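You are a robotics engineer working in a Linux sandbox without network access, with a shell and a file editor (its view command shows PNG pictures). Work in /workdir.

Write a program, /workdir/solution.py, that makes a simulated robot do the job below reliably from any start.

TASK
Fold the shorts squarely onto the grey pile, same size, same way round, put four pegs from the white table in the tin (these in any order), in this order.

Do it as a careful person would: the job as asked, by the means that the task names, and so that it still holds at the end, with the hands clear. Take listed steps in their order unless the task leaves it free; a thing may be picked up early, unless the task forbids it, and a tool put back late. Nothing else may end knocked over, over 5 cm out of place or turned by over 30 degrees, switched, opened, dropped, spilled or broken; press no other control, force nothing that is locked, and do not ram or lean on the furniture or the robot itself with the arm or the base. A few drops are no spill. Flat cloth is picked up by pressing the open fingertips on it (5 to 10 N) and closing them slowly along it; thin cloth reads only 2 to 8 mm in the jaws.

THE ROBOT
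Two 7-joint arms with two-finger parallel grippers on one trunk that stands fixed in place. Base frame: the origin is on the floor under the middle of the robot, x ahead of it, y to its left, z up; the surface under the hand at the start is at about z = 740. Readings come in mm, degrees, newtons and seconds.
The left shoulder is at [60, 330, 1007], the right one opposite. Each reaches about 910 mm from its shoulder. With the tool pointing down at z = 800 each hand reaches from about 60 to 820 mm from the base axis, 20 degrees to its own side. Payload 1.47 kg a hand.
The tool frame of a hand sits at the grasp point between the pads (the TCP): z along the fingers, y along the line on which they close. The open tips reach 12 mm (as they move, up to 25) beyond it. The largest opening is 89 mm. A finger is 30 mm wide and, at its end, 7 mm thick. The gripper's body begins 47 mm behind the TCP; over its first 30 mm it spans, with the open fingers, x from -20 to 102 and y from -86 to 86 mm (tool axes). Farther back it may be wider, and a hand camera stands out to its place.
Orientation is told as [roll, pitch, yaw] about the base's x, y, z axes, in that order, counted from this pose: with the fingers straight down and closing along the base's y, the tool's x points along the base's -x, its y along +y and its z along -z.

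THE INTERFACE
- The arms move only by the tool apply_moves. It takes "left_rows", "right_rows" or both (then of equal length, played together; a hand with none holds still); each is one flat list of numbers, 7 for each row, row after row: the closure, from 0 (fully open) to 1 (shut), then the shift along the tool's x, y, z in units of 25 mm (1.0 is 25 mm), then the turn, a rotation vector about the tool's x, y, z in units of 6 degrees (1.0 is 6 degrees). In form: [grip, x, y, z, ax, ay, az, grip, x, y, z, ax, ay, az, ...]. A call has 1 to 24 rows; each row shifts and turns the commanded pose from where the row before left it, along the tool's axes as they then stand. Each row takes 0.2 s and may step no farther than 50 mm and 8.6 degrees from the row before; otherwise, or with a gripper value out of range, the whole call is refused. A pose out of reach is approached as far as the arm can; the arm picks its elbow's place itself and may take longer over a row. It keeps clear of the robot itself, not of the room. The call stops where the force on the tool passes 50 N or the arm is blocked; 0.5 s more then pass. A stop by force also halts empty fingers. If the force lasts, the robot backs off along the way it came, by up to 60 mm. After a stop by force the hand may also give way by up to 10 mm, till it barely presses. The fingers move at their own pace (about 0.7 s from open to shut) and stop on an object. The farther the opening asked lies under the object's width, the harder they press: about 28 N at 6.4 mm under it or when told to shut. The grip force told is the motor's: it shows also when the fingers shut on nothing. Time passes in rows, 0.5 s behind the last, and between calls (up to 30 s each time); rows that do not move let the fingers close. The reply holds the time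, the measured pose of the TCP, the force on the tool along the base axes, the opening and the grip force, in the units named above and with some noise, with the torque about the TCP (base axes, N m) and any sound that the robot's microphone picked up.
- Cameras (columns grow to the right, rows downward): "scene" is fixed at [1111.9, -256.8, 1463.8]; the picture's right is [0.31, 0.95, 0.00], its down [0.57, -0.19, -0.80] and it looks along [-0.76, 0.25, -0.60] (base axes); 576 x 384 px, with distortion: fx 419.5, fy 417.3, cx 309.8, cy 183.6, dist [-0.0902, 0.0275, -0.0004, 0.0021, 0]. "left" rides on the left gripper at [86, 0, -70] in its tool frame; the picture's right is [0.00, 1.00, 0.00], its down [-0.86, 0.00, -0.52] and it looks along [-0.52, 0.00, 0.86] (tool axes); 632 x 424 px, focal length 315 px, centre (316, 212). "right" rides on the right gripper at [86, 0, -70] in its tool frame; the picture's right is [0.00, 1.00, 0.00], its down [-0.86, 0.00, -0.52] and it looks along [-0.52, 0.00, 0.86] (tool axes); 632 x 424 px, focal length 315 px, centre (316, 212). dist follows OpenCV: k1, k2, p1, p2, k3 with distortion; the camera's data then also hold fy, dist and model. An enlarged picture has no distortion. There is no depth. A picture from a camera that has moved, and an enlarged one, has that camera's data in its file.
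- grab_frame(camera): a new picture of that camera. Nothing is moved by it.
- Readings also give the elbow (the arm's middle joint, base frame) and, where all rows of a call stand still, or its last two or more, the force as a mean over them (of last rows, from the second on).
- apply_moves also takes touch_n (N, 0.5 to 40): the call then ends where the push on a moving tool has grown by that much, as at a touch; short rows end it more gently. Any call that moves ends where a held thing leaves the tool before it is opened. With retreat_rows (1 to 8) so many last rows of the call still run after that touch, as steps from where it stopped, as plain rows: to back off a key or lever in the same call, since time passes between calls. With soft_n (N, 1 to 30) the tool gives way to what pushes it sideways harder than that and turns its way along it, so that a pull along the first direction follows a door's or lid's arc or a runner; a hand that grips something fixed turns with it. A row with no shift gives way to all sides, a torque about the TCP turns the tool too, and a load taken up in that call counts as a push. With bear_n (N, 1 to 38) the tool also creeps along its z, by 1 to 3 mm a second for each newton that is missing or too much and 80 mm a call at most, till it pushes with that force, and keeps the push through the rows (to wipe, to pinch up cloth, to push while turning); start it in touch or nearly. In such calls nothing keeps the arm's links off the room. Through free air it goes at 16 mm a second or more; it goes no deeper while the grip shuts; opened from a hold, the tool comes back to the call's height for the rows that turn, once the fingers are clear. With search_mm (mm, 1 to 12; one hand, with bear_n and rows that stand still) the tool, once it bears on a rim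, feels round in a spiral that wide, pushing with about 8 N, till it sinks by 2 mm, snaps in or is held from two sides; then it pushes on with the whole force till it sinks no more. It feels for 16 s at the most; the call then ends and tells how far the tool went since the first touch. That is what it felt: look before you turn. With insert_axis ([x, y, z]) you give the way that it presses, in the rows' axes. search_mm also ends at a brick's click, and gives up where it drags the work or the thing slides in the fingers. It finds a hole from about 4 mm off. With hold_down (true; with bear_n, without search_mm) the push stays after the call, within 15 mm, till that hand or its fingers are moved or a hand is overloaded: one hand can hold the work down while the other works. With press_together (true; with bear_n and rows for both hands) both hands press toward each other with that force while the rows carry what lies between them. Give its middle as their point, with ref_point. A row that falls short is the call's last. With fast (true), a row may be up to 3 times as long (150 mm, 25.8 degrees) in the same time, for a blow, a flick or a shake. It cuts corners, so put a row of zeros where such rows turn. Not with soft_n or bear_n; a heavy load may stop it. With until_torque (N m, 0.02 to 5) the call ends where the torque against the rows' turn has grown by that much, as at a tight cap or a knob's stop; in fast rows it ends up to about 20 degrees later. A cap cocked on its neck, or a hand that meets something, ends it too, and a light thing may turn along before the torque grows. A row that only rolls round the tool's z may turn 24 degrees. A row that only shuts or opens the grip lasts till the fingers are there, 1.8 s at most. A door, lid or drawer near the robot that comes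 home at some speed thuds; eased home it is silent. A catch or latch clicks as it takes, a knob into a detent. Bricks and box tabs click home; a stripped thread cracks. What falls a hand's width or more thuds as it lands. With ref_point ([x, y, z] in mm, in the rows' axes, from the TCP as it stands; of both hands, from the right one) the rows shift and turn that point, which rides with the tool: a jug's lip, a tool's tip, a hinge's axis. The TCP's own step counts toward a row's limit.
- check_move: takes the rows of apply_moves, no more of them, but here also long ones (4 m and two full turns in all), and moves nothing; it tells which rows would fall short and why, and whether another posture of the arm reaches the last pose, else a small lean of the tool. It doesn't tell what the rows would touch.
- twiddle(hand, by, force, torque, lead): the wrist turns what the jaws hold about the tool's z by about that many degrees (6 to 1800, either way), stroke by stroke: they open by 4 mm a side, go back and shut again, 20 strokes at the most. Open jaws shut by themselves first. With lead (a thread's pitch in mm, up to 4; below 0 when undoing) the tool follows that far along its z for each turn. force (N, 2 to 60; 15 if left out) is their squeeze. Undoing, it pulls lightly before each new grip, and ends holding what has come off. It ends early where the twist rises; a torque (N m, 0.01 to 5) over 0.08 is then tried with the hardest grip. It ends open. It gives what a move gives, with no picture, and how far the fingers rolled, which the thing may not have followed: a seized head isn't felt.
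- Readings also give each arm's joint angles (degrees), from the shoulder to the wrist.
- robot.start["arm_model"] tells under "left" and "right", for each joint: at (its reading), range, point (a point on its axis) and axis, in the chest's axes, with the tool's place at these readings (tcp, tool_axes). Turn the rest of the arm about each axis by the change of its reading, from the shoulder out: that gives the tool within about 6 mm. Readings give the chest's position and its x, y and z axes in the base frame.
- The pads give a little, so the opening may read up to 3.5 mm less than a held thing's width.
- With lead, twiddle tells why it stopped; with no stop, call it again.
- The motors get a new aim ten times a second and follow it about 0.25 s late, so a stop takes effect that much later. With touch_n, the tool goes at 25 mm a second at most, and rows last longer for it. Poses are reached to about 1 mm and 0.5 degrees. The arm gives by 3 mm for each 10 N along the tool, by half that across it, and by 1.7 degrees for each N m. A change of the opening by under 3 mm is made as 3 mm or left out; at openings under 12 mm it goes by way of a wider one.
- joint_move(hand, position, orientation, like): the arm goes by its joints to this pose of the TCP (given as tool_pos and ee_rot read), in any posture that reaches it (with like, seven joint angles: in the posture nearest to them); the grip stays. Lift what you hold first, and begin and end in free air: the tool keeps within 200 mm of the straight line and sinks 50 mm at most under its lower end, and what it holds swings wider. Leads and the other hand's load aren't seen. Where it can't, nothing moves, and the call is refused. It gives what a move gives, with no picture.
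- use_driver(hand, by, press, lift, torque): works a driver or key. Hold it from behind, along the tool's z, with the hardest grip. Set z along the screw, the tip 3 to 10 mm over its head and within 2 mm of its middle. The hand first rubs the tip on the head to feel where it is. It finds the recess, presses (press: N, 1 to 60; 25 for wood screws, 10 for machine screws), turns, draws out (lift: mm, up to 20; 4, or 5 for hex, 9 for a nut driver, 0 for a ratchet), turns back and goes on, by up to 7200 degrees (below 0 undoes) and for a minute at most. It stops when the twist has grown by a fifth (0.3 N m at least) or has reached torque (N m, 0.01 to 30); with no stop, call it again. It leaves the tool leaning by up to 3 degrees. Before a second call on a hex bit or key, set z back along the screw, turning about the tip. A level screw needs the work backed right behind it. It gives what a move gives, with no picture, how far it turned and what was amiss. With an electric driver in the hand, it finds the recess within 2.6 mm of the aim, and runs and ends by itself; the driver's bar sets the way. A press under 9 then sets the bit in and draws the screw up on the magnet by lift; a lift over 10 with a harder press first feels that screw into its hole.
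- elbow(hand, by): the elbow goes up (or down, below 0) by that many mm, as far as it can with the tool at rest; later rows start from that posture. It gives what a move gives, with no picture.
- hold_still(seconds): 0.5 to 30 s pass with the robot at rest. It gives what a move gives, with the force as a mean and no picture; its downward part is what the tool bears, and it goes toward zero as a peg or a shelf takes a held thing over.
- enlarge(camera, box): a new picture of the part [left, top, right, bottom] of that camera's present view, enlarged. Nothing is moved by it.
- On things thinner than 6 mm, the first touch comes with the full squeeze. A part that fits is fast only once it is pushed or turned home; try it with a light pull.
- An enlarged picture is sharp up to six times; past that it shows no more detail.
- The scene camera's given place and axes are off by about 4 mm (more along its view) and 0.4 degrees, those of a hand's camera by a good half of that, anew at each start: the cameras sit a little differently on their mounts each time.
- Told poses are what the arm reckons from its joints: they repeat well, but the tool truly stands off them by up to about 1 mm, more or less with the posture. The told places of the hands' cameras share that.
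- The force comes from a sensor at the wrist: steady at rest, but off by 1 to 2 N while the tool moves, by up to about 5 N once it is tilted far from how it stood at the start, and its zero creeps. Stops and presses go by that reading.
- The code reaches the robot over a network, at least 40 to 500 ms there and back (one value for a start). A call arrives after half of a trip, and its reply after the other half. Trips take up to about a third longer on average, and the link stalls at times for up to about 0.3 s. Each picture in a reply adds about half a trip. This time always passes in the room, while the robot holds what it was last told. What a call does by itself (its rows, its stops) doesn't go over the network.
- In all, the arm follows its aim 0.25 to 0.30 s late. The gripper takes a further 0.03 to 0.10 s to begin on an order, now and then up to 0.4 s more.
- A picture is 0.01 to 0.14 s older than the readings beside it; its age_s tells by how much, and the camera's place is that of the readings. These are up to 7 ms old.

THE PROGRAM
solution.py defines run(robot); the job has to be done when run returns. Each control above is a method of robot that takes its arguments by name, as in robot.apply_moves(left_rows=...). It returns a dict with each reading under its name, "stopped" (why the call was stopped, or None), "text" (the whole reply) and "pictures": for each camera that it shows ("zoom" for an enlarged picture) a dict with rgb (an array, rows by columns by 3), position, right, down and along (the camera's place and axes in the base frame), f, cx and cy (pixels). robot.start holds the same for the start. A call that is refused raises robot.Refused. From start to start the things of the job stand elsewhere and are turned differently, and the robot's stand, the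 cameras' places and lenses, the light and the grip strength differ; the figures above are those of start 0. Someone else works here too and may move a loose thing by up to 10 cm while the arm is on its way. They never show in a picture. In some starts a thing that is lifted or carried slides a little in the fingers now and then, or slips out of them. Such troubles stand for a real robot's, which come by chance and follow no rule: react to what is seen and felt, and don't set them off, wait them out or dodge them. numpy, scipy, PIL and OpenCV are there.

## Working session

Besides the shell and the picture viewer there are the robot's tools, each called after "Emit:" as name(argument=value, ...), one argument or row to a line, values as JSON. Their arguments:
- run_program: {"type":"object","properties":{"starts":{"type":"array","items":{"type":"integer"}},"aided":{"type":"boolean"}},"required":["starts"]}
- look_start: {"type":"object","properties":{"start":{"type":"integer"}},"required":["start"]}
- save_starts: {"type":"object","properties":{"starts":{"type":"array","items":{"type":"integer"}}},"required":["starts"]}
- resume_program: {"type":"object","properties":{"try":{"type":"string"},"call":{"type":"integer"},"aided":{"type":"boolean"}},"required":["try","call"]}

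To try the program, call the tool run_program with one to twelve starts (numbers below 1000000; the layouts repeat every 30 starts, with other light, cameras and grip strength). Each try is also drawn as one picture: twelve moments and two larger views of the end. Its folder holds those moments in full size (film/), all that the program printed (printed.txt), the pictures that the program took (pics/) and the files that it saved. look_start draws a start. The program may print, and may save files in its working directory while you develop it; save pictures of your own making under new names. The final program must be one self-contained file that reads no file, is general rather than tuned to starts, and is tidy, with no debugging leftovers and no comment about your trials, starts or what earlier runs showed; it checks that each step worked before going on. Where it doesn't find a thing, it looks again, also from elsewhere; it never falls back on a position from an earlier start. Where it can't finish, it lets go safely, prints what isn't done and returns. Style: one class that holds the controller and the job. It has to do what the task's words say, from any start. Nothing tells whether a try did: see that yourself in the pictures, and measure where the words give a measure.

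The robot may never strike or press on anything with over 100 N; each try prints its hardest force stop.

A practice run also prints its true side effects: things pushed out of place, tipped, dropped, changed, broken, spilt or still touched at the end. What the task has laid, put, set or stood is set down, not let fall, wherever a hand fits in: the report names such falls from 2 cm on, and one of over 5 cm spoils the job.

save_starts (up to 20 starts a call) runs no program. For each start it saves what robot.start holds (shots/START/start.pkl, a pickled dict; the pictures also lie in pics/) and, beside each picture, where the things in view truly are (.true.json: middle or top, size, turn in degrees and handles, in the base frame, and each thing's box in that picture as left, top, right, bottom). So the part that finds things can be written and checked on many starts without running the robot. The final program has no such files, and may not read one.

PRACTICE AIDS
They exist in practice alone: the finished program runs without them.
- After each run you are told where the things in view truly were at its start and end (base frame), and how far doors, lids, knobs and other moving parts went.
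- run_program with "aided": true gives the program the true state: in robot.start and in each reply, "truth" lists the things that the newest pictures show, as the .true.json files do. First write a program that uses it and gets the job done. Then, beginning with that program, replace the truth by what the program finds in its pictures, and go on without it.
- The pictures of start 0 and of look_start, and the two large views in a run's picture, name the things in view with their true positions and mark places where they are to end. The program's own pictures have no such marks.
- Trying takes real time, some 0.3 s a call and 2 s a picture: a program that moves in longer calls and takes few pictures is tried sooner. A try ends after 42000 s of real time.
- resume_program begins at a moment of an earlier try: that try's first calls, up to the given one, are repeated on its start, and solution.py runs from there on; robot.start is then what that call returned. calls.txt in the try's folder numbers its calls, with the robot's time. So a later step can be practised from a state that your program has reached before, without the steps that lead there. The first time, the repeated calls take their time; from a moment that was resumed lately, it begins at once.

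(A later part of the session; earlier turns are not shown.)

View /workdir/tmp/a.png

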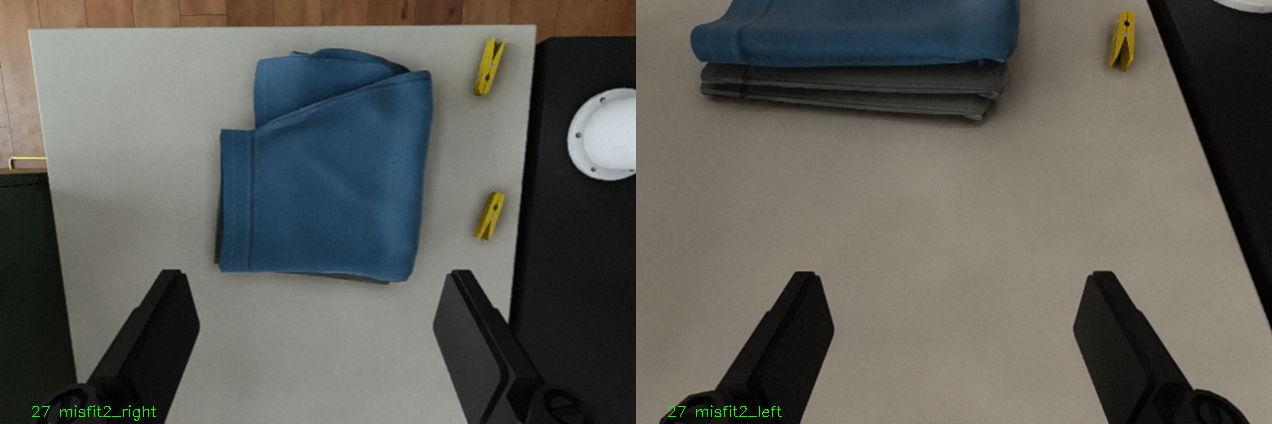

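```bash
cd /workdir; wc -l src/sol.py; sed -n 1,330p src/sol.py
```

```text
871 src/sol.py
"""Folds the blue shorts onto the grey pile, then puts the four pegs in the tin.

Lengths are in mm and angles in degrees, in the robot's base frame. A pose is (TCP, tool axes).
"""
import itertools
import math
import re

import cv2
import numpy as np
from scipy.spatial.transform import Rotation

TABLE = 740.0
HANDS = ('left', 'right')
OTHER = {'left': 'right', 'right': 'left'}
SHOULDER = {'left': np.array([60.0, 330.0, 1007.0]), 'right': np.array([60.0, -330.0, 1007.0])}
TOOL_DOWN = np.diag([-1.0, 1.0, -1.0])
UP = np.array([0.0, 0.0, 1.0])
OPEN = 89.0
WRIST_BEHIND = 247.0                      # from the TCP back to the last wrist joint
WRIST_OFFSET = 76.0                       # from that joint across to the forearm
MAP_ORIGIN = np.array([0.0, -950.0])      # top views have one pixel for each mm
MAP_SIZE = (1150, 1750)
PEG_COUNT, PEG_HEIGHT = 4, 16.0
TIN_SIDE, TIN_HEIGHT, TIN_FLOOR = 120.0, 45.0, 4.0
PILE_TOP = TABLE + 33
PILE_SIZE = np.array([272.0, 310.0])      # crease to waistband, and across
PILE_SHAPE = np.array([(-141, 157), (143, 153), (132, -38), (96, -39), (63, -55), (62, -133), (49, -134),
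                       (47, -150), (-31, -144), (-100, -135), (-143, -117)], float)


def turn(axis, angle):
    return Rotation.from_euler(axis, angle, degrees=True).as_matrix()


def aim(azimuth, lean=0.0):
    """Tool axes with the fingers leaning toward the azimuth and the camera on that side."""
    return Rotation.from_euler('zyz', [180, -lean, azimuth], degrees=True).as_matrix() @ TOOL_DOWN


def heading(azimuth):
    return np.array([math.cos(math.radians(azimuth)), math.sin(math.radians(azimuth)), 0.0])


def azimuth_of(vector):
    return math.degrees(math.atan2(vector[1], vector[0]))


def wrap(angle, period=360.0):
    return (angle + period / 2) % period - period / 2


def at_height(point, z):
    return np.array([point[0], point[1], z], float)


def tip_offset(axes):
    """From the TCP to the lowest point of the fingertips."""
    return 25 * axes[:, 2] - 12 * np.clip(axes[2, 0] / 0.17, -1, 1) * axes[:, 0]


def tip_pose(tip, axes):
    return np.asarray(tip, float) - tip_offset(axes), axes


def stretch(hand, tcp, axes):
    """The distance from shoulder to wrist that a pose needs."""
    joint = tcp - WRIST_BEHIND * axes[:, 2] - SHOULDER[hand]
    along = joint @ axes[:, 2]
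    return math.hypot(along, math.sqrt(max(joint @ joint - along ** 2, 0)) - WRIST_OFFSET)


def bearing_and_spin(hand, tcp, axes):
    """The direction from the shoulder to a pose, and how far the camera's side is turned away from it."""
    bearing = azimuth_of(tcp - SHOULDER[hand])
    return bearing, wrap(azimuth_of(axes[:, 1]) + 90 - bearing)


def least_lean(hand, tip, azimuth):
    return next((lean for lean in range(0, 60, 2) if stretch(hand, *tip_pose(tip, aim(azimuth, lean))) < 636), 60)


def reachable(hand, point, axes, near=250.0, far=630.0):
    """The pose that holds the point between the fingertips, leaning as little as the arm allows."""
    point = np.asarray(point, float)
    ray = (point - SHOULDER[hand]) / np.linalg.norm(point - SHOULDER[hand])
    hinge = np.cross(axes[:, 2], ray)
    hinge /= np.linalg.norm(hinge)
    if stretch(hand, point - 22 * axes[:, 2], axes) > far:
        leans = np.arange(0, max(math.degrees(math.acos(axes[:, 2] @ ray)) - 17, 1))
    else:
        leans = -np.arange(50)
    for lean in leans:
        leant = Rotation.from_rotvec(hinge * lean, degrees=True).as_matrix() @ axes
        if near <= stretch(hand, point - 22 * leant[:, 2], leant) <= far:
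            break
    return point - 22 * leant[:, 2], leant


def outlines(mask, least_area):
    """Outlines of the patches in a top view as base-frame points, the largest first."""
    found = cv2.findContours(mask, cv2.RETR_EXTERNAL, cv2.CHAIN_APPROX_NONE)[0]
    found = sorted((c for c in found if cv2.contourArea(c) >= least_area), key=cv2.contourArea, reverse=True)
    return [c[:, 0] + MAP_ORIGIN for c in found]


def to_frame(points, centre, yaw):
    return (np.asarray(points, float)[..., :2] - centre[:2]) @ turn('z', yaw)[:2, :2]


def box_around(points, yaw):
    """The box at this yaw that holds an outline: centre, yaw, size and the outline itself."""
    local = to_frame(points, np.zeros(2), yaw)
    low, high = np.percentile(local, [0.5, 99.5], axis=0)
    return {'centre': turn('z', yaw)[:2, :2] @ (low + high) / 2, 'yaw': yaw, 'size': high - low, 'outline': points}


def square_yaw(points, around):
    """The yaw that stands square to the two ends of an outline."""
    def sharpness(yaw):
        along = points @ heading(yaw)[:2]
        return (np.convolve(np.bincount((along - along.min()).astype(int)), np.hanning(11)) ** 2).sum()
    return max(around + np.arange(-15, 15.1, 0.25), key=sharpness)


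def place_in(box, x, y, z):
    return at_height(box['centre'], z) + turn('z', box['yaw']) @ [x, y, 0]


def box_distance(box, points):
    return np.linalg.norm(np.maximum(np.abs(to_frame(points, box['centre'], box['yaw'])) - box['size'] / 2, 0), axis=-1)


class Job:
    """The controller of both arms, what their cameras find, and the job itself."""

    def __init__(self, robot):
        self.robot = robot
        self.state = robot.start
        self.opening = {hand: OPEN for hand in HANDS}
        self.shorts = self.pile = self.tin = None
        self.pegs, self.misses, self.in_tin = [], [], 0

    # ---------------------------------------------------------------- moving

    def tcp(self, hand):
        return np.array(self.state[hand + '_tool_pos'], float)

    def axes(self, hand):
        return Rotation.from_euler('xyz', self.state[hand + '_ee_rot'], degrees=True).as_matrix() @ TOOL_DOWN

    def tip(self, hand):
        return self.tcp(hand) + tip_offset(self.axes(hand))

    def gap(self, hand):
        return self.state[hand + '_finger_gap']

    def holds(self, hand, thickness=1.2):
        return self.opening[hand] == 0 and thickness < self.gap(hand) < 30

    def force(self, hand):
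        return np.array(self.state[hand + '_ft_force'], float)

    def shifted(self, hand, shift):
        axes = self.axes(hand)
        return reachable(hand, self.tcp(hand) + 22 * axes[:, 2] + shift, axes, 190, 640)

    def go(self, *keys, step=47.0, carrying=False, **options):
        """Moves through key poses; True if nothing stopped the hands or kept them short.

        A key maps hands to (TCP, axes, opening), cut short or with None for what stays as it is,
        and may ask under 'rows' for at least that many rows.
        """
        hands = [hand for hand in HANDS if any(hand in key for key in keys)]
        way = [{hand: (self.tcp(hand), self.axes(hand), self.opening[hand]) for hand in hands}]
        for key in keys:
            spans, count = {}, key.get('rows', 1)
            for hand, begin in way[-1].items():
                end = [old if new is None else new for old, new in itertools.zip_longest(begin, key.get(hand, ()))]
                shift, spin = end[0] - begin[0], Rotation.from_matrix(begin[1].T @ end[1]).as_rotvec()
                spans[hand] = (*begin, shift, spin, end[2] - begin[2])
                count = max(count, np.linalg.norm(shift) / step, math.degrees(np.linalg.norm(spin)) / 8.2)
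            for part in np.linspace(0, 1, math.ceil(count) + 1)[1:]:
                way.append({hand: (tcp + part * shift, axes @ Rotation.from_rotvec(part * spin).as_matrix(),
                                   opening + part * change)
                            for hand, (tcp, axes, opening, shift, spin, change) in spans.items()})
        while len(way) > 1:
            batch = way[:25]
            self.state = self.robot.apply_moves(**{hand + '_rows': self.rows(hand, batch) for hand in hands}, **options)
            stop = self.state['stopped'] or ''
            row = re.search(r'row (\d+)', stop)
            done = min(int(row.group(1)), len(batch) - 1) if row else len(batch) - 1
            self.opening.update({hand: batch[done][hand][2] for hand in hands})
            if 'left the tool' in stop and not carrying:
                here = {hand: (self.tcp(hand), self.axes(hand)) for hand in hands}
                return self.go(here, *way[done:], step=step, **options)
            if stop or self.shortfall() > 12:
                return False
            way = way[done:]
        return True

    @staticmethod
    def rows(hand, way):
        numbers = []
        for before, after in zip(way, way[1:]):
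            (tcp, axes, _), (next_tcp, next_axes, opening) = before[hand], after[hand]
            spin = Rotation.from_matrix(axes.T @ next_axes).as_rotvec(degrees=True)
            numbers += [np.clip(1 - opening / OPEN, 0, 1), *axes.T @ (next_tcp - tcp) / 25, *spin / 6]
        return [float(number) for number in numbers]

    def shortfall(self):
        notes = ' '.join(str(value) for name, value in self.state.items() if 'reach' in name)
        return max(map(float, re.findall(r'short by ([0-9.]+) mm', notes)), default=0.0)

    def swing(self, hand, tcp, axes, elbow_out=0.0):
        """Joint move to a pose, in a posture with the elbow high and the wrist far from its limits."""
        side = 1 if hand == 'right' else -1
        bearing, spin = bearing_and_spin(hand, tcp, axes)
        posture = [side * bearing - 0.8 * elbow_out, 25 + 0.3 * elbow_out, elbow_out, 100, -0.5 * elbow_out, 70,
                   -side * spin]
        orientation = Rotation.from_matrix(axes @ TOOL_DOWN).as_euler('xyz', degrees=True)
        try:
            self.state = self.robot.joint_move(hand=hand, position=tcp.tolist(), orientation=orientation.tolist(),
                                               like=posture)
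        except self.robot.Refused:
            return False
        return np.linalg.norm(self.tcp(hand) - tcp) < 10

    def carry(self, hand, tcp, axes):
        """A straight move at an easy pace, so that a thing that slips out doesn't fly far."""
        poses = (self.tcp(hand), self.axes(hand)), (tcp, axes)
        ends = [[*pose[0] + 22 * pose[1][:, 2], sum(bearing_and_spin(hand, *pose))] for pose in poses]
        between = [{hand: reachable(hand, key[:3], aim(key[3]))} for key in np.linspace(*ends, 5)[1:-1]]
        far = np.linalg.norm(tcp - self.tcp(hand)) > 100
        return self.go(*(between if far else []), {hand: (tcp, axes)}, step=32, carrying=True)

    def travel(self, hand, tcp, axes, elbow_out=0.0):
        """Takes a hand through free air to a pose; an empty one goes by a joint move where it can."""
        return (self.holds(hand) and self.carry(hand, tcp, axes)
                or self.swing(hand, tcp, axes, elbow_out) or self.go({hand: (tcp, axes)}))

    def pinch(self, grips, force, rows, inner_stays):
        """Presses the open fingertips on the cloth and closes them along it; grips: hand -> (middle, axes, opening)."""
        def above(height):
            return {hand: (*tip_pose(middle + height * UP, axes), opening)
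                    for hand, (middle, axes, opening) in grips.items()}

        if not (self.go(above(35)) and self.go(above(4), step=25)):
            return
        still = {hand: () for hand in grips}
        self.go({**still, 'rows': 4}, bear_n=force)
        shut = {hand: (self.tcp(hand) + inner_stays * (opening / 2 - 3) * axes[:, 1], None, 0.0)
                for hand, (_, axes, opening) in grips.items()}
        self.go({**shut, 'rows': rows}, still, bear_n=force)

    # ---------------------------------------------------------------- seeing

    def look(self, camera):
        return self.sort_pixels(self.robot.grab_frame(camera=camera)['pictures'][camera], camera)

    def sort_pixels(self, picture, camera):
        """A view: the camera's geometry and a mask for each colour that matters."""
        lens = np.array([[picture['f'], 0, picture['cx'] - 0.5],
                         [0, picture.get('fy', picture['f']), picture['cy'] - 0.5], [0, 0, 1]])
        rgb = np.asarray(picture['rgb'], np.uint8)
        if picture.get('dist') is not None:
            rgb = cv2.undistort(rgb, lens, np.array(picture['dist'], float))
        rgb = cv2.GaussianBlur(rgb, (0, 0), 0.8).astype(np.float32) + 1
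        clear = np.ones(rgb.shape[:2], np.uint8)
        if camera in HANDS:
            for finger in self.finger_shapes(self.gap(camera)):
                pixels = finger @ lens.T
                cv2.fillConvexPoly(clear, cv2.convexHull((pixels[:, :2] / pixels[:, 2:]).astype(np.int32)), 0)
        level = rgb.mean(axis=2)
        plain = (np.ptp(rgb, axis=2) < 0.25 * level) & (clear > 0) & (rgb.max(axis=2) < 250)
        pale = plain & (level >= np.percentile(level[plain], 70)) if plain.any() else level > 0
        white = np.median(rgb[pale], axis=0)
        red, green, blue = np.moveaxis(rgb / white, 2, 0)
        level = (red + green + blue) / 3
        tint = np.ptp(rgb / white, axis=2) / level
        masks = {'blue': (blue > 1.35 * red) & (green > 1.1 * red) & (blue - red > 0.1),
                 'yellow': (green > 1.9 * blue) & (red > 1.9 * blue) & (green > 0.72 * red) & (green > 0.3),
                 'red': (red > 2.0 * green) & (red > 2.0 * blue) & (red > 0.2),
                 'plain': (tint < 0.25) & (level > 0.12) & (clear > 0),
                 'dull': (tint < 0.45) & (level > 0.12)}
        view = {name: mask.astype(np.uint8) * 255 for name, mask in masks.items()}
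        view['clear'], view['level'] = clear * 255, np.log(level)
        view['matrix'] = lens @ np.array([picture['right'], picture['down'], picture['along']], float)
        view['position'] = np.array(picture['position'], float)
        return view

    @staticmethod
    def finger_shapes(gap):
        """The corners of both fingers with their linkage, in the axes of the hand's camera."""
        camera = np.array([[0, 1, 0], [-0.857, 0, -0.515], [-0.515, 0, 0.857]])
        tip = 26 - 14 * (gap / OPEN) ** 2
        levels = ((tip, 16, 9), (tip - 45, 17, 16), (-40, 20, 30))
        for side in (1, -1):
            corners = [(x * half, side * (gap / 2 + y), z) for z, half, thick in levels
                       for x in (1, -1) for y in (-2, thick)]
            yield (np.array(corners) - [86, 0, -70]) @ camera.T

    @staticmethod
    def warp(view, image, z):
        """An image of a view as it would look from straight above if all of it lay at height z."""
        plane = np.column_stack([(1, 0, 0), (0, 1, 0), at_height(MAP_ORIGIN, z) - view['position']])
        return cv2.warpPerspective(image, view['matrix'] @ plane, MAP_SIZE,
                                   flags=cv2.INTER_LINEAR | cv2.WARP_INVERSE_MAP)

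    def top_view(self, view, mask, z):
        return (self.warp(view, mask, z) > 127).astype(np.uint8)

    def solids(self, view, colour, height):
        """Boxes round the footprints of the upright things of one colour that stand on the table."""
        mask = cv2.morphologyEx(view[colour], cv2.MORPH_CLOSE, np.ones((7, 7), np.uint8))
        boxes = []
        for contour in cv2.findContours(mask, cv2.RETR_EXTERNAL, cv2.CHAIN_APPROX_SIMPLE)[0]:
            if cv2.contourArea(contour) < 25:
                continue
            patch = cv2.fillConvexPoly(np.zeros_like(mask), cv2.convexHull(contour), 255)
            rim = (cv2.dilate(patch, np.ones((15, 15), np.uint8)) > patch) & (view['clear'] > 0)
            if (view['dull'] | view['blue'])[rim].sum() < 0.35 * 255 * rim.sum():
                continue
            base = self.top_view(view, patch, TABLE + 2) & self.top_view(view, patch, TABLE + height - 2)
            for outline in outlines(base, 150)[:1]:
                centre, size, yaw = cv2.minAreaRect(outline.astype(np.float32))
                if size[0] < size[1]:
                    size, yaw = size[::-1], yaw + 90
                left, top, width, depth = cv2.boundingRect(contour)
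                whole = min(left, top) > 0 and left + width < mask.shape[1] and top + depth < mask.shape[0]
```

```bash
cd /workdir; sed -n 330,900p src/sol.py
```

```text
                whole = min(left, top) > 0 and left + width < mask.shape[1] and top + depth < mask.shape[0]
                boxes.append({'centre': np.array(centre), 'size': np.array(size), 'yaw': wrap(yaw, 180),
                              'outline': outline, 'whole': whole})
        return boxes

    def find_tin(self, view):
        tins = [box for box in self.solids(view, 'red', TIN_HEIGHT) if 100 < box['size'][1] <= box['size'][0] < 140]
        return min(tins, key=lambda box: box['size'][0] - box['size'][1], default=None)

    def find_pegs(self, view):
        pegs = [box for box in self.solids(view, 'yellow', PEG_HEIGHT) if 30 < box['size'][0] < 160]
        for peg in pegs:
            moments = cv2.moments(peg['outline'].astype(np.float32))
            peg['whole'] &= bool(58 < peg['size'][0] < 90 and peg['size'][1] > 13)
            peg['yaw'] = azimuth_of((moments['mu20'] - moments['mu02'], 2 * moments['mu11'])) / 2
        return pegs

    def cloth_outline(self, views, z):
        mask = np.maximum.reduce([self.top_view(view, view['blue'], z) for view in views])
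        parts = outlines(cv2.morphologyEx(mask, cv2.MORPH_OPEN, np.ones((3, 3), np.uint8)), 8000)
        return np.vstack(parts) if parts else None

    def find_flat_shorts(self, views):
        """The spread shorts: a frame on the middle of the hem, x toward the waistband, and their outline."""
        outline = self.cloth_outline(views, TABLE + 5)
        if outline is None:
            return None
        yaw = 0.0
        for _ in range(3):
            hem = [outline[np.argmax(outline @ heading(yaw + side)[:2])] for side in (135, -135)]
            waist = [outline[np.argmax(outline @ heading(yaw + side)[:2])] for side in (30, -30)]
            centre = np.mean(hem, axis=0)
            axis = np.mean(waist, axis=0) - centre
            yaw = azimuth_of(axis)
        width, length = np.linalg.norm(hem[0] - hem[1]), np.linalg.norm(axis)
        return {'centre': centre, 'yaw': yaw, 'outline': outline, 'hem': hem, 'length': length, 'width': width,
                'whole': 590 < width < 680 and 440 < length < 520 and 340 < np.linalg.norm(waist[0] - waist[1]) < 450}

    @staticmethod
    def edges(frame, x):
        """The least and the greatest y of an outline at this x, both in its own frame."""
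        local = to_frame(frame['outline'], frame['centre'], frame['yaw'])
        across = local[np.argsort(np.abs(local[:, 0] - x))[:40], 1]
        return across.min(), across.max()

    def find_pile(self, view, centre, yaw, reach):
        """Fits the outline of folded shorts to the steps from grey to white, within reach of a guess."""
        points, normals = [], []
        for begin, end in zip(PILE_SHAPE, np.roll(PILE_SHAPE, -1, axis=0)):
            length = np.linalg.norm(end - begin)
            points += list(np.linspace(begin, end, int(length / 9) + 3)[1:-1])
            normals += [(end - begin)[::-1] * [-1, 1] / length] * (len(points) - len(normals))
        points, normals = np.array(points), np.array(normals)
        plain = cv2.erode(self.top_view(view, view['plain'], PILE_TOP - 4), np.ones((3, 3), np.uint8))
        level = np.where(plain, cv2.blur(self.warp(view, view['level'], PILE_TOP - 4), (3, 3)), np.nan)

        def level_at(places):
            x, y = np.clip(np.rint(places - MAP_ORIGIN).astype(int), 0, np.array(MAP_SIZE) - 1).T
            return level[y, x]

        def fit(centres, angle, band):
            outside, inside = (level_at((points + side * normals) @ turn('z', -angle)[:2, :2] + centres[:, None])
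                               for side in (band, -band))
            scores = np.nan_to_num(np.clip(outside - inside, -0.1, 0.3)).mean(axis=0) / 0.3
            return scores.max(), angle, centres[scores.argmax()]

        for span, pitch, swivel, band in ((reach, 10, 4, 9), (12, 3, 1, 5), (3, 1, 0.3, 3)):
            steps = np.arange(-span, span + 1, pitch)
            centres = np.asarray(centre[:2]) + np.array(list(itertools.product(steps, steps)))
            score, yaw, centre = max((fit(centres, yaw + k * swivel, band) for k in range(-4, 5)), key=lambda f: f[0])
        return {'centre': centre, 'yaw': yaw, 'size': PILE_SIZE, 'score': score} if score > 0.25 else None

    @staticmethod
    def look_pose(hand, point, azimuth, height=340.0):
        """A pose from which the hand's camera sees the table round the point, clear of the fingers."""
        return (*reachable(hand, at_height(point, TABLE + height) - 25 * heading(azimuth), aim(azimuth, 22)), OPEN)

    def survey(self):
        """Finds the spread shorts and the tin from above."""
        start = [self.sort_pixels(picture, camera) for camera, picture in self.robot.start['pictures'].items()]
        outline = self.cloth_outline(start, TABLE + 5)
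        middle = np.array([500.0, 0.0]) if outline is None else (outline.min(axis=0) + outline.max(axis=0)) / 2
        for height in (340, 340, 400, 440):
            poses = {'right': self.look_pose('right', middle + [0, -270], -90, height),
                     'left': self.look_pose('left', middle + [0, 270], 90, height)}
            for hand in [hand for hand in poses if not self.swing(hand, *poses[hand][:2])]:
                self.travel(hand, *poses[hand][:2])
            views = [self.look(hand) for hand in HANDS]
            self.shorts = self.find_flat_shorts(views)
            self.tin = self.find_tin(views[0]) or self.tin
            if self.shorts and self.shorts['whole']:
                return
            outline = self.cloth_outline(views + [self.look('scene')], TABLE + 5)
            if outline is not None:
                middle = (outline.min(axis=0) + outline.max(axis=0)) / 2
        raise RuntimeError('the shorts were not found lying flat')

    def locate_tin(self, turned=0.0):
        """Brings the left hand over the tin, turned by so much against its sides, and measures it anew."""
        guess = self.tin['centre'] if self.tin else place_in(self.shorts, 260, 380, 0)
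        for height in (190, 260, 340, 400):
            azimuth = self.grip_azimuth('left', guess, wrap(self.tin['yaw'], 90) + turned if self.tin else 0)
            self.travel('left', *self.look_pose('left', guess, azimuth, height)[:2])
            tin = self.find_tin(self.look('left'))
            if tin and tin['whole']:
                self.tin = tin
                return
            rough = tin or self.find_tin(self.look('scene'))
            guess = rough['centre'] if rough else guess
        raise RuntimeError('the tin was not found')

    # ---------------------------------------------------------------- freeing the cloth from the tin

    def touches_tin(self):
        return bool(self.tin) and box_distance(self.tin, self.shorts['outline']).min() < 7

    def draw_tin_off(self, home):
        """Pins the cloth down, tips the tin toward it and draws it off, then stands it 30 mm beside its home."""
        self.locate_tin()
        outline, yaw = self.shorts['outline'], self.shorts['yaw']
        caught = outline[np.argmin(box_distance(self.tin, outline))]
        lengthwise = yaw + wrap(self.tin['yaw'] - yaw, 90)
        along, outward, axes = heading(lengthwise), heading(lengthwise + 90), aim(lengthwise)
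        pivot = at_height(self.tin['centre'], TABLE + 2) - (TIN_SIDE / 2 - 1) * outward
        pivot += np.clip((caught - self.tin['centre']) @ along[:2], -30, 30) * along
        wall = tip_pose(pivot + 20 * UP, axes)[0]
        pin = place_in(self.shorts, to_frame(caught, self.shorts['centre'], yaw)[0] + 14, 50, TABLE + 6)
        pinning = aim(yaw + 75, max(35, least_lean('right', pin, yaw + 75)))

        def tipped(angle, shift):
            tilt = Rotation.from_rotvec(angle * along, degrees=True).as_matrix()
            return {'left': (pivot + tilt @ (wall - pivot) + 34 * UP + shift, tilt @ axes)}

        self.travel('right', *tip_pose(pin + 70 * UP, pinning), elbow_out=30)
        self.go({'left': (wall + 32 * UP, axes, 24.0), 'right': (*tip_pose(pin + 20 * UP, pinning), 14.0)})
        if self.go({'left': (wall,), 'right': tip_pose(pin, pinning)}, step=6, touch_n=8):
            self.go({'left': (None, None, 0.0)})
        if self.holds('left'):
            for depth in (10, 3, 3):
                if self.force('right')[2] < 15:
                    self.go({'right': (self.tcp('right') - depth * UP,)}, step=3)
            self.go(tipped(0, -4 * outward), carrying=True)
        for force in (18, 24, 30):
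            if not (self.holds('left') and self.go(tipped(45, 5 * outward), carrying=True)):
                break
            if self.go(tipped(45, 65 * outward), step=10, carrying=True, touch_n=force):
                break
            self.go(tipped(45, 25 * outward), tipped(-10, 25 * outward), carrying=True)
        if self.holds('left'):
            aside = at_height(home - self.tin['centre'], 0) + 30 * outward
            self.go(tipped(0, aside), {'left': (wall + aside + 6 * UP,)}, carrying=True)
            self.go({'left': (wall + aside - 3 * UP,)}, step=3, carrying=True, touch_n=3)
            self.go({'left': (None, None, 24.0)})
        self.go({hand: (self.tcp(hand) + 90 * UP,) for hand in HANDS})

    def free_shorts(self):
        """A tin that stands on the edge of the cloth catches it and would be dragged along."""
        home = self.tin['centre'] if self.tin else None
        for _ in range(3):
            if not self.touches_tin():
                return
            self.draw_tin_off(home)
            self.survey()
        if self.touches_tin():
            raise RuntimeError('the shorts stay caught on the tin')

    # ---------------------------------------------------------------- first fold: left half onto right half

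    def corner_grip(self, opening):
        """The right hand's grip on the left corner of the hem that keeps its wrist clear of the left arm."""
        yaw = self.shorts['yaw']
        joints = [SHOULDER['left'] - 267 * UP, SHOULDER['left'], np.array(self.state['left_elbow'], float),
                  self.tcp('left') - WRIST_BEHIND * self.axes('left')[:, 2]]
        left_arm = np.vstack([np.linspace(a, b, 20) for a, b in zip(joints, joints[1:])])
        choices = []
        for angle in range(45, 96, 10):
            inset = [np.interp(angle, [45, 75], [6, 0]), np.interp(angle, [45, 75], [-6, -22]), 0]
            middle = at_height(self.shorts['hem'][0], TABLE + 3) + turn('z', yaw) @ inset
            middle -= (opening / 2 - 10) * heading(yaw + angle + 90)
            for lean in range(least_lean('right', middle, yaw + angle), 62, 4):
                tcp, axes = tip_pose(middle + 20 * UP, aim(yaw + angle, lean))
                room = np.linalg.norm(left_arm - (tcp - WRIST_BEHIND * axes[:, 2]), axis=1).min()
                choices.append((min(room, 190) - 0.3 * angle - 0.1 * lean - 2 * max(lean - 40, 0), angle, lean, middle))
        return max(choices, key=lambda choice: choice[0])[1:]

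    def side_grip(self, opening):
        """The left hand's grip on the left edge, a little short of the waistband."""
        x, angle = self.shorts['length'] - 85, -20
        middle = place_in(self.shorts, x, self.edges(self.shorts, x)[1], TABLE + 3)
        middle -= (opening / 2 - 10) * heading(self.shorts['yaw'] + angle + 90)
        return angle, least_lean('left', middle, self.shorts['yaw'] + angle), middle

    def take_edge(self):
        """Pinches up the left edge with both hands; returns each hand's turn against the shorts and its lean."""
        yaw, opening = self.shorts['yaw'], {'left': self.V.get('ol', 43.0), 'right': self.V.get('or', 33.0)}
        grips = {'left': self.side_grip(opening['left'])}
        angle, lean, middle = grips['left']
        self.travel('left', *tip_pose(middle + 85 * UP, aim(yaw + angle, lean)), elbow_out=45)
        grips['right'] = angle, lean, middle = self.corner_grip(opening['right'])
        self.travel('right', *tip_pose(middle + [30, -170, 70], aim(yaw + angle, max(lean, 25))), elbow_out=55)
        self.go({'right': (*tip_pose(middle + [15, -90, 40], aim(yaw + angle, max(lean, 25))), opening['right'])})
        for attempt in range(4):
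            places = {hand: (middle - 3 * attempt * heading(yaw + angle + 90), aim(yaw + angle, lean),
                             opening[hand] + 6 * attempt)
                      for hand, (angle, lean, middle) in grips.items() if not self.holds(hand)}
            if attempt:
                self.go({hand: (None, None, 24.0) for hand in places})
            self.pinch(places, 7 + attempt, 8, True)
            if all(map(self.holds, HANDS)):
                return {hand: grip[:2] for hand, grip in grips.items()}
        raise RuntimeError('the edge of the shorts could not be pinched up')

    def fold_lengthwise(self):
        """Lays the left half on the right half; if the cloth is lost early it is laid back, and False returned."""
        grips, yaw = self.take_edge(), self.shorts['yaw']
        held = {hand: to_frame(self.tip(hand), self.shorts['centre'], yaw) for hand in HANDS}
        short = {'left': self.V.get('kl', 20), 'right': self.V.get('kr', 6)}
        last_height = {'left': self.V.get('hl', 21), 'right': self.V.get('hr', 28)}

        def flap(hand, phase, slack, mirrored):
            """Up to the fold line at phase 1, then straight down to the other side at phase 2."""
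            (x, width), (angle, lean) = held[hand], grips[hand]
            if phase <= 1:
                arc = phase * math.pi / 2
                y, z = width * math.cos(arc), width * (math.sin(arc) + 1 - math.cos(arc)) / 2
            else:
                y, z = (1 - phase) * (width - short[hand]), (2 - phase) * width + (phase - 1) * last_height[hand]
            z += np.interp(phase, [0.6, 0.9, 1.0, 1.25], [0, 1, 1, 0]) * self.V.get('a' + hand[0], {'left': 5, 'right': 22}[hand])
            y += np.interp(phase, [0.5, 1.0, 1.2, self.V.get('de', 1.7)], [0, 1, 1, 0]) * self.V.get('d' + hand[0], {'left': 0, 'right': 25}[hand])
            if hand == 'left':
                outward_lean, last_lean, last_angle = lean * (1 - phase / 2), 0, -10
            else:
                outward_lean = np.interp(phase, [0, 0.6, 1.1, 1.8], [lean, 45, 40, 0])
                last_lean, last_angle = np.interp(phase, [1.4, 1.95], [0, mirrored * lean]), -angle
                x += np.interp(phase, [0.5, 1.7], [0, self.V.get('slack', 10)])
            spin = np.interp(phase, [0.8, 1.9], [0, last_angle - angle])
            axes = turn('z', yaw + angle) @ turn('y', -outward_lean) @ aim(spin, last_lean)
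            return reachable(hand, place_in(self.shorts, x, y + slack, TABLE + 2 + z), axes, near=200, far=635)

        steps = [(phase, self.V.get('d', 0) * min(phase, 1) ** 2) for phase in np.linspace(0, 2, 27)] + [(2, 0)]
        path, upright = ([{hand: flap(hand, *step, mirrored) for hand in HANDS} for step in steps] for mirrored in (1, 0))
        if not self.go(*path[1:], carrying=True):
            reached = np.argmin([np.linalg.norm(key['left'][0] - self.tcp('left')) for key in path])
< truncated lines 244-269 >
...     return box_around(outline, (self.shorts['yaw'] + square_yaw(outline, self.shorts['yaw'])) / 2)
            rough = self.find_pile(self.look('scene'), spots['right'], self.shorts['yaw'], 300)
            spots['right'] = rough['centre'] if rough else spots['right'] + [40, -30, 0]
        raise RuntimeError('the grey pile was not found')

    def take_crease(self, half, drop, opening):
        """Pinches all layers with both hands, this far from the waistband; returns the left grip's place across."""
        x = half['size'][0] / 2 - drop
        straight = np.median([self.edges(half, x + further)[1] for further in (30, 60, 90, 120)])
        right = self.edges(half, x)[0] + 34
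        across = {'left': max(straight - 25, right + 200), 'right': right}
        azimuth = half['yaw'] - 90
        spots = {hand: place_in(half, x, across[hand], TABLE + 6) for hand in HANDS}
        grips = {hand: (spot, aim(azimuth, least_lean(hand, spot, azimuth)), opening) for hand, spot in spots.items()}
        for attempt in range(3):
            self.pinch(grips, 9 + 2 * attempt, 10, False)
            if all(self.holds(hand, 6.5) for hand in HANDS):
                return across['left']
            self.go({hand: (None, None, opening) for hand in HANDS})
        raise RuntimeError('the half-folded shorts could not be pinched up')

    def follow_pile(self):
        """Notes if the pile has moved; from its right, where the camera now is, its side makes it seem nearer."""
        seen = self.find_pile(self.look('right'), self.pile['centre'], self.pile['yaw'], 110)
        if seen:
            seen['centre'] = place_in(seen, -2, 6, 0)[:2]
            if np.linalg.norm(seen['centre'] - self.pile['centre']) > 9 or abs(seen['yaw'] - self.pile['yaw']) > 2.5:
                self.pile = seen

    def fold_onto_pile(self):
        half = self.measure_for_pile()
        opening = 78.0
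        drop, pleat = self.pile['size'][0] - 2, opening / 2 - 5
        hang = drop - pleat
        across = self.take_crease(half, drop, opening)
        tips = {hand: self.tip(hand) for hand in HANDS}
        span = np.linalg.norm(tips['left'] - tips['right']) + 4
        clear = 40 * heading(half['yaw'] + 90)
        lifts = [{hand: reachable(hand, tips[hand] + clear + rise * UP, aim(half['yaw'] - 90)) for hand in HANDS}
                 for rise in (25, hang + 75)]
        if not self.go(*lifts, step=30, carrying=True):
            raise RuntimeError('the shorts slipped from the fingers')

        def laying(left_to_lay, rise, shift, least_slant=0.0):
            """Both hands while so much cloth still hangs; the crease slants where the left arm is short."""
            frame = turn('z', self.pile['yaw'])
            x = pleat + self.V.get('dx', 3) - self.pile['size'][0] / 2 + left_to_lay + shift
            foot = place_in(self.pile, x, across + self.V.get('dy', -1), PILE_TOP + 1)
            for slant in np.arange(least_slant, 50):
                sine, cosine = math.sin(math.radians(slant)), math.cos(math.radians(slant))
                line = frame @ [-sine, cosine, 0]
                left = foot + left_to_lay * (sine * line + cosine * UP) + rise * UP
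                if np.linalg.norm((left - SHOULDER['left'])[:2]) < 860:
                    break
            axes = aim(self.pile['yaw'] + slant - 90, slant)
            return {'left': reachable('left', left, axes, far=635),
                    'right': reachable('right', left + span * (sine * UP - cosine * line), axes, far=625)}, slant

        self.go({**laying(hang, 35, -110)[0], 'rows': 12}, carrying=True)
        self.follow_pile()
        lead = -10
        over, slant = laying(hang, 30, lead)
        keys = [laying(rest, np.interp(rest, [0, 40, hang], [22, 5, 0]), lead * rest / hang,
                       slant * (rest / hang) ** 1.5)[0] for rest in np.linspace(hang, 0, 15)]
        if not (self.go({**over, 'rows': 6}, {'rows': 4}, carrying=True) and self.go(*keys, carrying=True)):
            raise RuntimeError('laying the shorts on the pile was interrupted')
        self.peek('left')
        back = -heading(self.pile['yaw'])
        self.go({**{hand: (self.tcp(hand) + 8 * back, None, 32.0) for hand in HANDS}, 'rows': 2},
                *[{hand: self.shifted(hand, far * back + rise * UP) for hand in HANDS}
                  for far, rise in self.V.get('rel', ((15, 12), (45, 35), (45, 80)))], step=20)

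    def misfit(self):
        """How far the shorts reach past the pile's near, right, far and left edge."""
        self.go({'left': (*reachable('left', place_in(self.shorts, 150, 100, TABLE + 220), aim(-45)), OPEN),
                 'right': self.look_pose('right', self.pile['centre'], -90, 350)})
        outline = self.cloth_outline([self.look('right')], PILE_TOP + 10)
        if outline is None:
            return np.full(4, np.inf)
        local = to_frame(outline, self.pile['centre'], self.pile['yaw'])
        return np.concatenate([-local.min(axis=0), local.max(axis=0)]) - np.tile(self.pile['size'] / 2, 2)

    # ---------------------------------------------------------------- pegs

    def loose_pegs(self, view):
        self.tin = self.find_tin(view) or self.tin
        return [peg for peg in self.find_pegs(view) if not self.tin or box_distance(self.tin, peg['centre']) > 0]

    def park(self, hand):
        side = 1 if hand == 'left' else -1
        if side * self.tcp(hand)[1] < 400 or self.tcp(hand)[2] < TABLE + 200:
            self.travel(hand, *reachable(hand, [400, side * 520, TABLE + 290], aim(side * 30, 15)))

    def grip_azimuth(self, hand, point, yaw):
        """Of the two ways along this yaw, the one that points away from the shoulder."""
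        bearing = azimuth_of(point[:2] - SHOULDER[hand][:2])
        return bearing + wrap(yaw - bearing, 180)

    def peg_grip(self, hand, peg, azimuth=None):
        """The least awkward grip on a peg, and how awkward it is: leaning sideways, a finger tends to ride over it."""
        if azimuth is None:
            azimuth = self.grip_azimuth(hand, peg['centre'], peg['yaw'])
        tilt = sum(14 * side for side in (1, -1)
                   if box_distance(self.pile, peg['centre'] + side * 60 * heading(azimuth + 90)[:2]) < 15)
        misses = sum(who == hand and np.linalg.norm(where - peg['centre']) < 40 for who, where in self.misses)
        choices = []
        for lean in (0, 15, 30):
            tcp, axes = reachable(hand, at_height(peg['centre'], TABLE + 6), aim(azimuth, lean) @ turn('x', tilt), 185)
            room = np.linalg.norm((tcp - WRIST_BEHIND * axes[:, 2] - SHOULDER[OTHER[hand]])[:2])
            awkward = np.degrees(np.arcsin(np.abs(axes[2, :2]))) @ [0.4, 1] + max(215 - room, 0) / 2 + 15 * misses
            choices.append((awkward + max(stretch(hand, tcp, axes) - 630, 0), tcp, axes))
        return min(choices, key=lambda choice: choice[0])

    def hover(self, hand, pose, opening):
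        """Goes to a pose; close to its own shoulder the arm gets there only with the elbow turned out."""
        if np.linalg.norm(pose[0] - self.tcp(hand)) > 130 or (pose[1] * self.axes(hand)).sum() < 2:
            self.swing(hand, *pose, elbow_out=np.interp(stretch(hand, *pose), [150, 230, 300], [80, 50, 0]))
        self.go({hand: (*pose, opening)})

    def close_in(self, hand, peg):
        """Hovers close above a peg, following it if it has been moved, and returns where it is now."""
        found = True
        for looks_left in (3, 2, 1, 0):
            axes = self.peg_grip(hand, peg)[2] @ turn('y', 0 if found else 12)
            above = at_height(peg['centre'], TABLE + (130 if found else 300))
            self.hover(hand, reachable(hand, above, axes, near=200), 60.0)
            nearest = min(self.loose_pegs(self.look(hand)), default=None,
                          key=lambda other: np.linalg.norm(other['centre'] - peg['centre']))
            if found and nearest and np.linalg.norm(nearest['centre'] - peg['centre']) < 40:
                if nearest['whole'] or not looks_left:
                    return nearest
            found, peg = nearest is not None, nearest or peg
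        return None

    def grip_peg(self, hand, peg):
        """Grips a peg across its middle and lifts it."""
        facing = azimuth_of(self.axes(hand)[:, 1]) + 90
        _, tcp, axes = self.peg_grip(hand, peg, facing + wrap(peg['yaw'] - facing, 180))
        back, slope = -axes[:, 2], np.abs(axes[2, :2]).sum()
        if not self.go({hand: (tcp + 70 * back, axes, 36.0)}, {hand: (tcp + 22 * back,)}):
            return self.go({hand: self.shifted(hand, 80 * UP)})
        self.go({hand: (tcp + 20 * slope * back,)}, step=5, touch_n=6)
        if np.linalg.norm(self.tcp(hand) - tcp) < 7 + 20 * slope:
            self.go({hand: (tcp + 10 * slope * back, None, 0.0), 'rows': 3})
        if self.gap(hand) > 30:
            self.go({hand: (None, None, 42.0)})
        self.go({hand: (tcp + 50 * back,)}, {hand: (tcp + 50 * back + 80 * UP,)}, carrying=True)

    def pick_peg(self, hand, peg):
        """Tries for a peg once more if it was moved or missed, and notes where a hand has failed."""
        for _ in range(2):
            seen = self.close_in(hand, peg)
            if seen is None:
                break
            self.grip_peg(hand, seen)
            if self.holds(hand, 8):
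                return True
            peg = seen
        self.misses.append((hand, peg['centre']))
        return False

    def set_down(self, hand, spot, yaw, clearance):
        """Lowers the held peg onto the spot until it touches, and lets go; False if it never got there."""
        tcp, axes = reachable(hand, spot + 6 * UP, aim(self.grip_azimuth(hand, spot, yaw)), near=185)
        if not self.go({hand: (tcp + (clearance + 45) * UP, axes)}, {hand: (tcp + clearance * UP,)}, carrying=True):
            return False
        for depth, step in ((6, 5), (-6, 2)):
            if not self.go({hand: (tcp + depth * UP,)}, step=step, carrying=True, touch_n=4):
                break
        landed = self.tcp(hand)[2] - tcp[2] < PEG_HEIGHT + 4
        if landed:
            self.go({hand: (None, None, self.gap(hand) + 12)})
        self.go({hand: (at_height(self.tcp(hand), tcp[2] + 120),)})
        return landed

    def lay_aside(self, hand):
        """Lays the held peg on a free spot in the middle of the table, and looks for it if it is lost on the way."""
        across = -0.6 * self.shorts['centre'][1]
        others = [thing['centre'] for thing in self.pegs + [self.tin] if thing]
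        spots = [place_in(self.shorts, x, across + y, TABLE) for y in (0, 70) for x in (110, 210, 310)]
        spot = max(spots, key=lambda s: min([95] + [np.linalg.norm(s[:2] - other) for other in others]))
        self.travel(hand, *reachable(hand, spot + 110 * UP, aim(self.grip_azimuth(hand, spot, 0))))
        if self.holds(hand, 8) and self.set_down(hand, spot, 0, 14):
            self.pegs.append({'centre': spot[:2], 'yaw': 0.0})
        else:
            self.let_go()
            self.scan(hand, [(160, across - 60)])

    def put_in_tin(self):
        """Lays the held peg in the tin: two side by side on its floor, the next two across them."""
        layer, side = divmod(self.in_tin % PEG_COUNT, 2)
        for offset in (19, 12):
            self.locate_tin(90 * layer)
            if not self.holds('left', 8):
                return
            yaw = wrap(self.tin['yaw'], 90) + 90 * layer
            spot = at_height(self.tin['centre'], TABLE + TIN_FLOOR + layer * PEG_HEIGHT)
            spot += (1 - 2 * side) * offset * heading(yaw + 90)
            if self.set_down('left', spot, yaw, TABLE + TIN_HEIGHT + 6 - spot[2]):
                self.in_tin += 1
                return

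    def scan(self, hand, spots):
        """Notes the pegs that the hand sees lying loose round some spots on the table."""
        for x, y in spots:
            spot = place_in(self.shorts, x, y, 0)
            azimuth = azimuth_of(spot - SHOULDER[hand]) + (45 if hand == 'left' else 0)
            self.travel(hand, *self.look_pose(hand, spot, azimuth, 330)[:2])
            self.go({hand: (None, None, OPEN)})
            self.pegs += [peg for peg in self.loose_pegs(self.look(hand))
                          if all(np.linalg.norm(peg['centre'] - other['centre']) > 30 for other in self.pegs)]

    def hand_for(self, peg):
        return 'right' if self.peg_grip('right', peg)[0] + 4 < self.peg_grip('left', peg)[0] else 'left'

    def gather_pegs(self):
        """The left hand fills the tin; the right hand first passes over the pegs that suit it better."""
        for attempt in range(5):
            self.pegs = []
            self.scan('left', [(220, 300), (480, 150)][:2 if attempt else 1])
            self.park('left')
            self.scan('right', [(120, -420), (150, -130), (480, -330)][:3 if attempt else 1])
            for peg in [peg for peg in self.pegs if self.hand_for(peg) == 'right']:
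                if self.pick_peg('right', peg):
                    self.pegs = [other for other in self.pegs if other is not peg]
                    self.lay_aside('right')
            self.park('right')
            for peg in [peg for peg in self.pegs if self.hand_for(peg) == 'left']:
                if self.pick_peg('left', peg):
                    self.put_in_tin()
                if self.holds('left', 8):
                    self.lay_aside('left')
            self.locate_tin()
            if self.in_tin >= PEG_COUNT and not self.loose_pegs(self.look('left')):
                return
        raise RuntimeError(f'only {self.in_tin} of {PEG_COUNT} pegs were put in the tin')

    # ---------------------------------------------------------------- the job

    def let_go(self):
        """Lowers whatever a hand still holds until it touches, opens, and lifts both hands clear."""
        holding = list(filter(self.holds, HANDS))
        if holding:
            self.go({hand: self.shifted(hand, (TABLE + 10 - self.tip(hand)[2]) * UP) for hand in holding},
                    step=6, touch_n=5)
            self.go({hand: (None, None, 34.0) for hand in holding})
        self.go({hand: self.shifted(hand, max(TABLE + 150 - self.tip(hand)[2], 0) * UP) for hand in HANDS})

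    V = {}

    def peek(self, *cameras):
        for camera in cameras:
            self.robot.grab_frame(camera=camera)

    def run(self):
        try:
            for _ in range(3):
                self.survey()
                self.free_shorts()
                if self.fold_lengthwise():
                    break
            if self.V.get('f1'):
                return self.measure_for_pile()
            self.fold_onto_pile()
            print('misfit', self.misfit().round())
            if self.V.get('pegs', True):
                self.gather_pegs()
        except RuntimeError as trouble:
            print('Not done:', trouble)
            self.let_go()


def run(robot):
    Job(robot).run()
```

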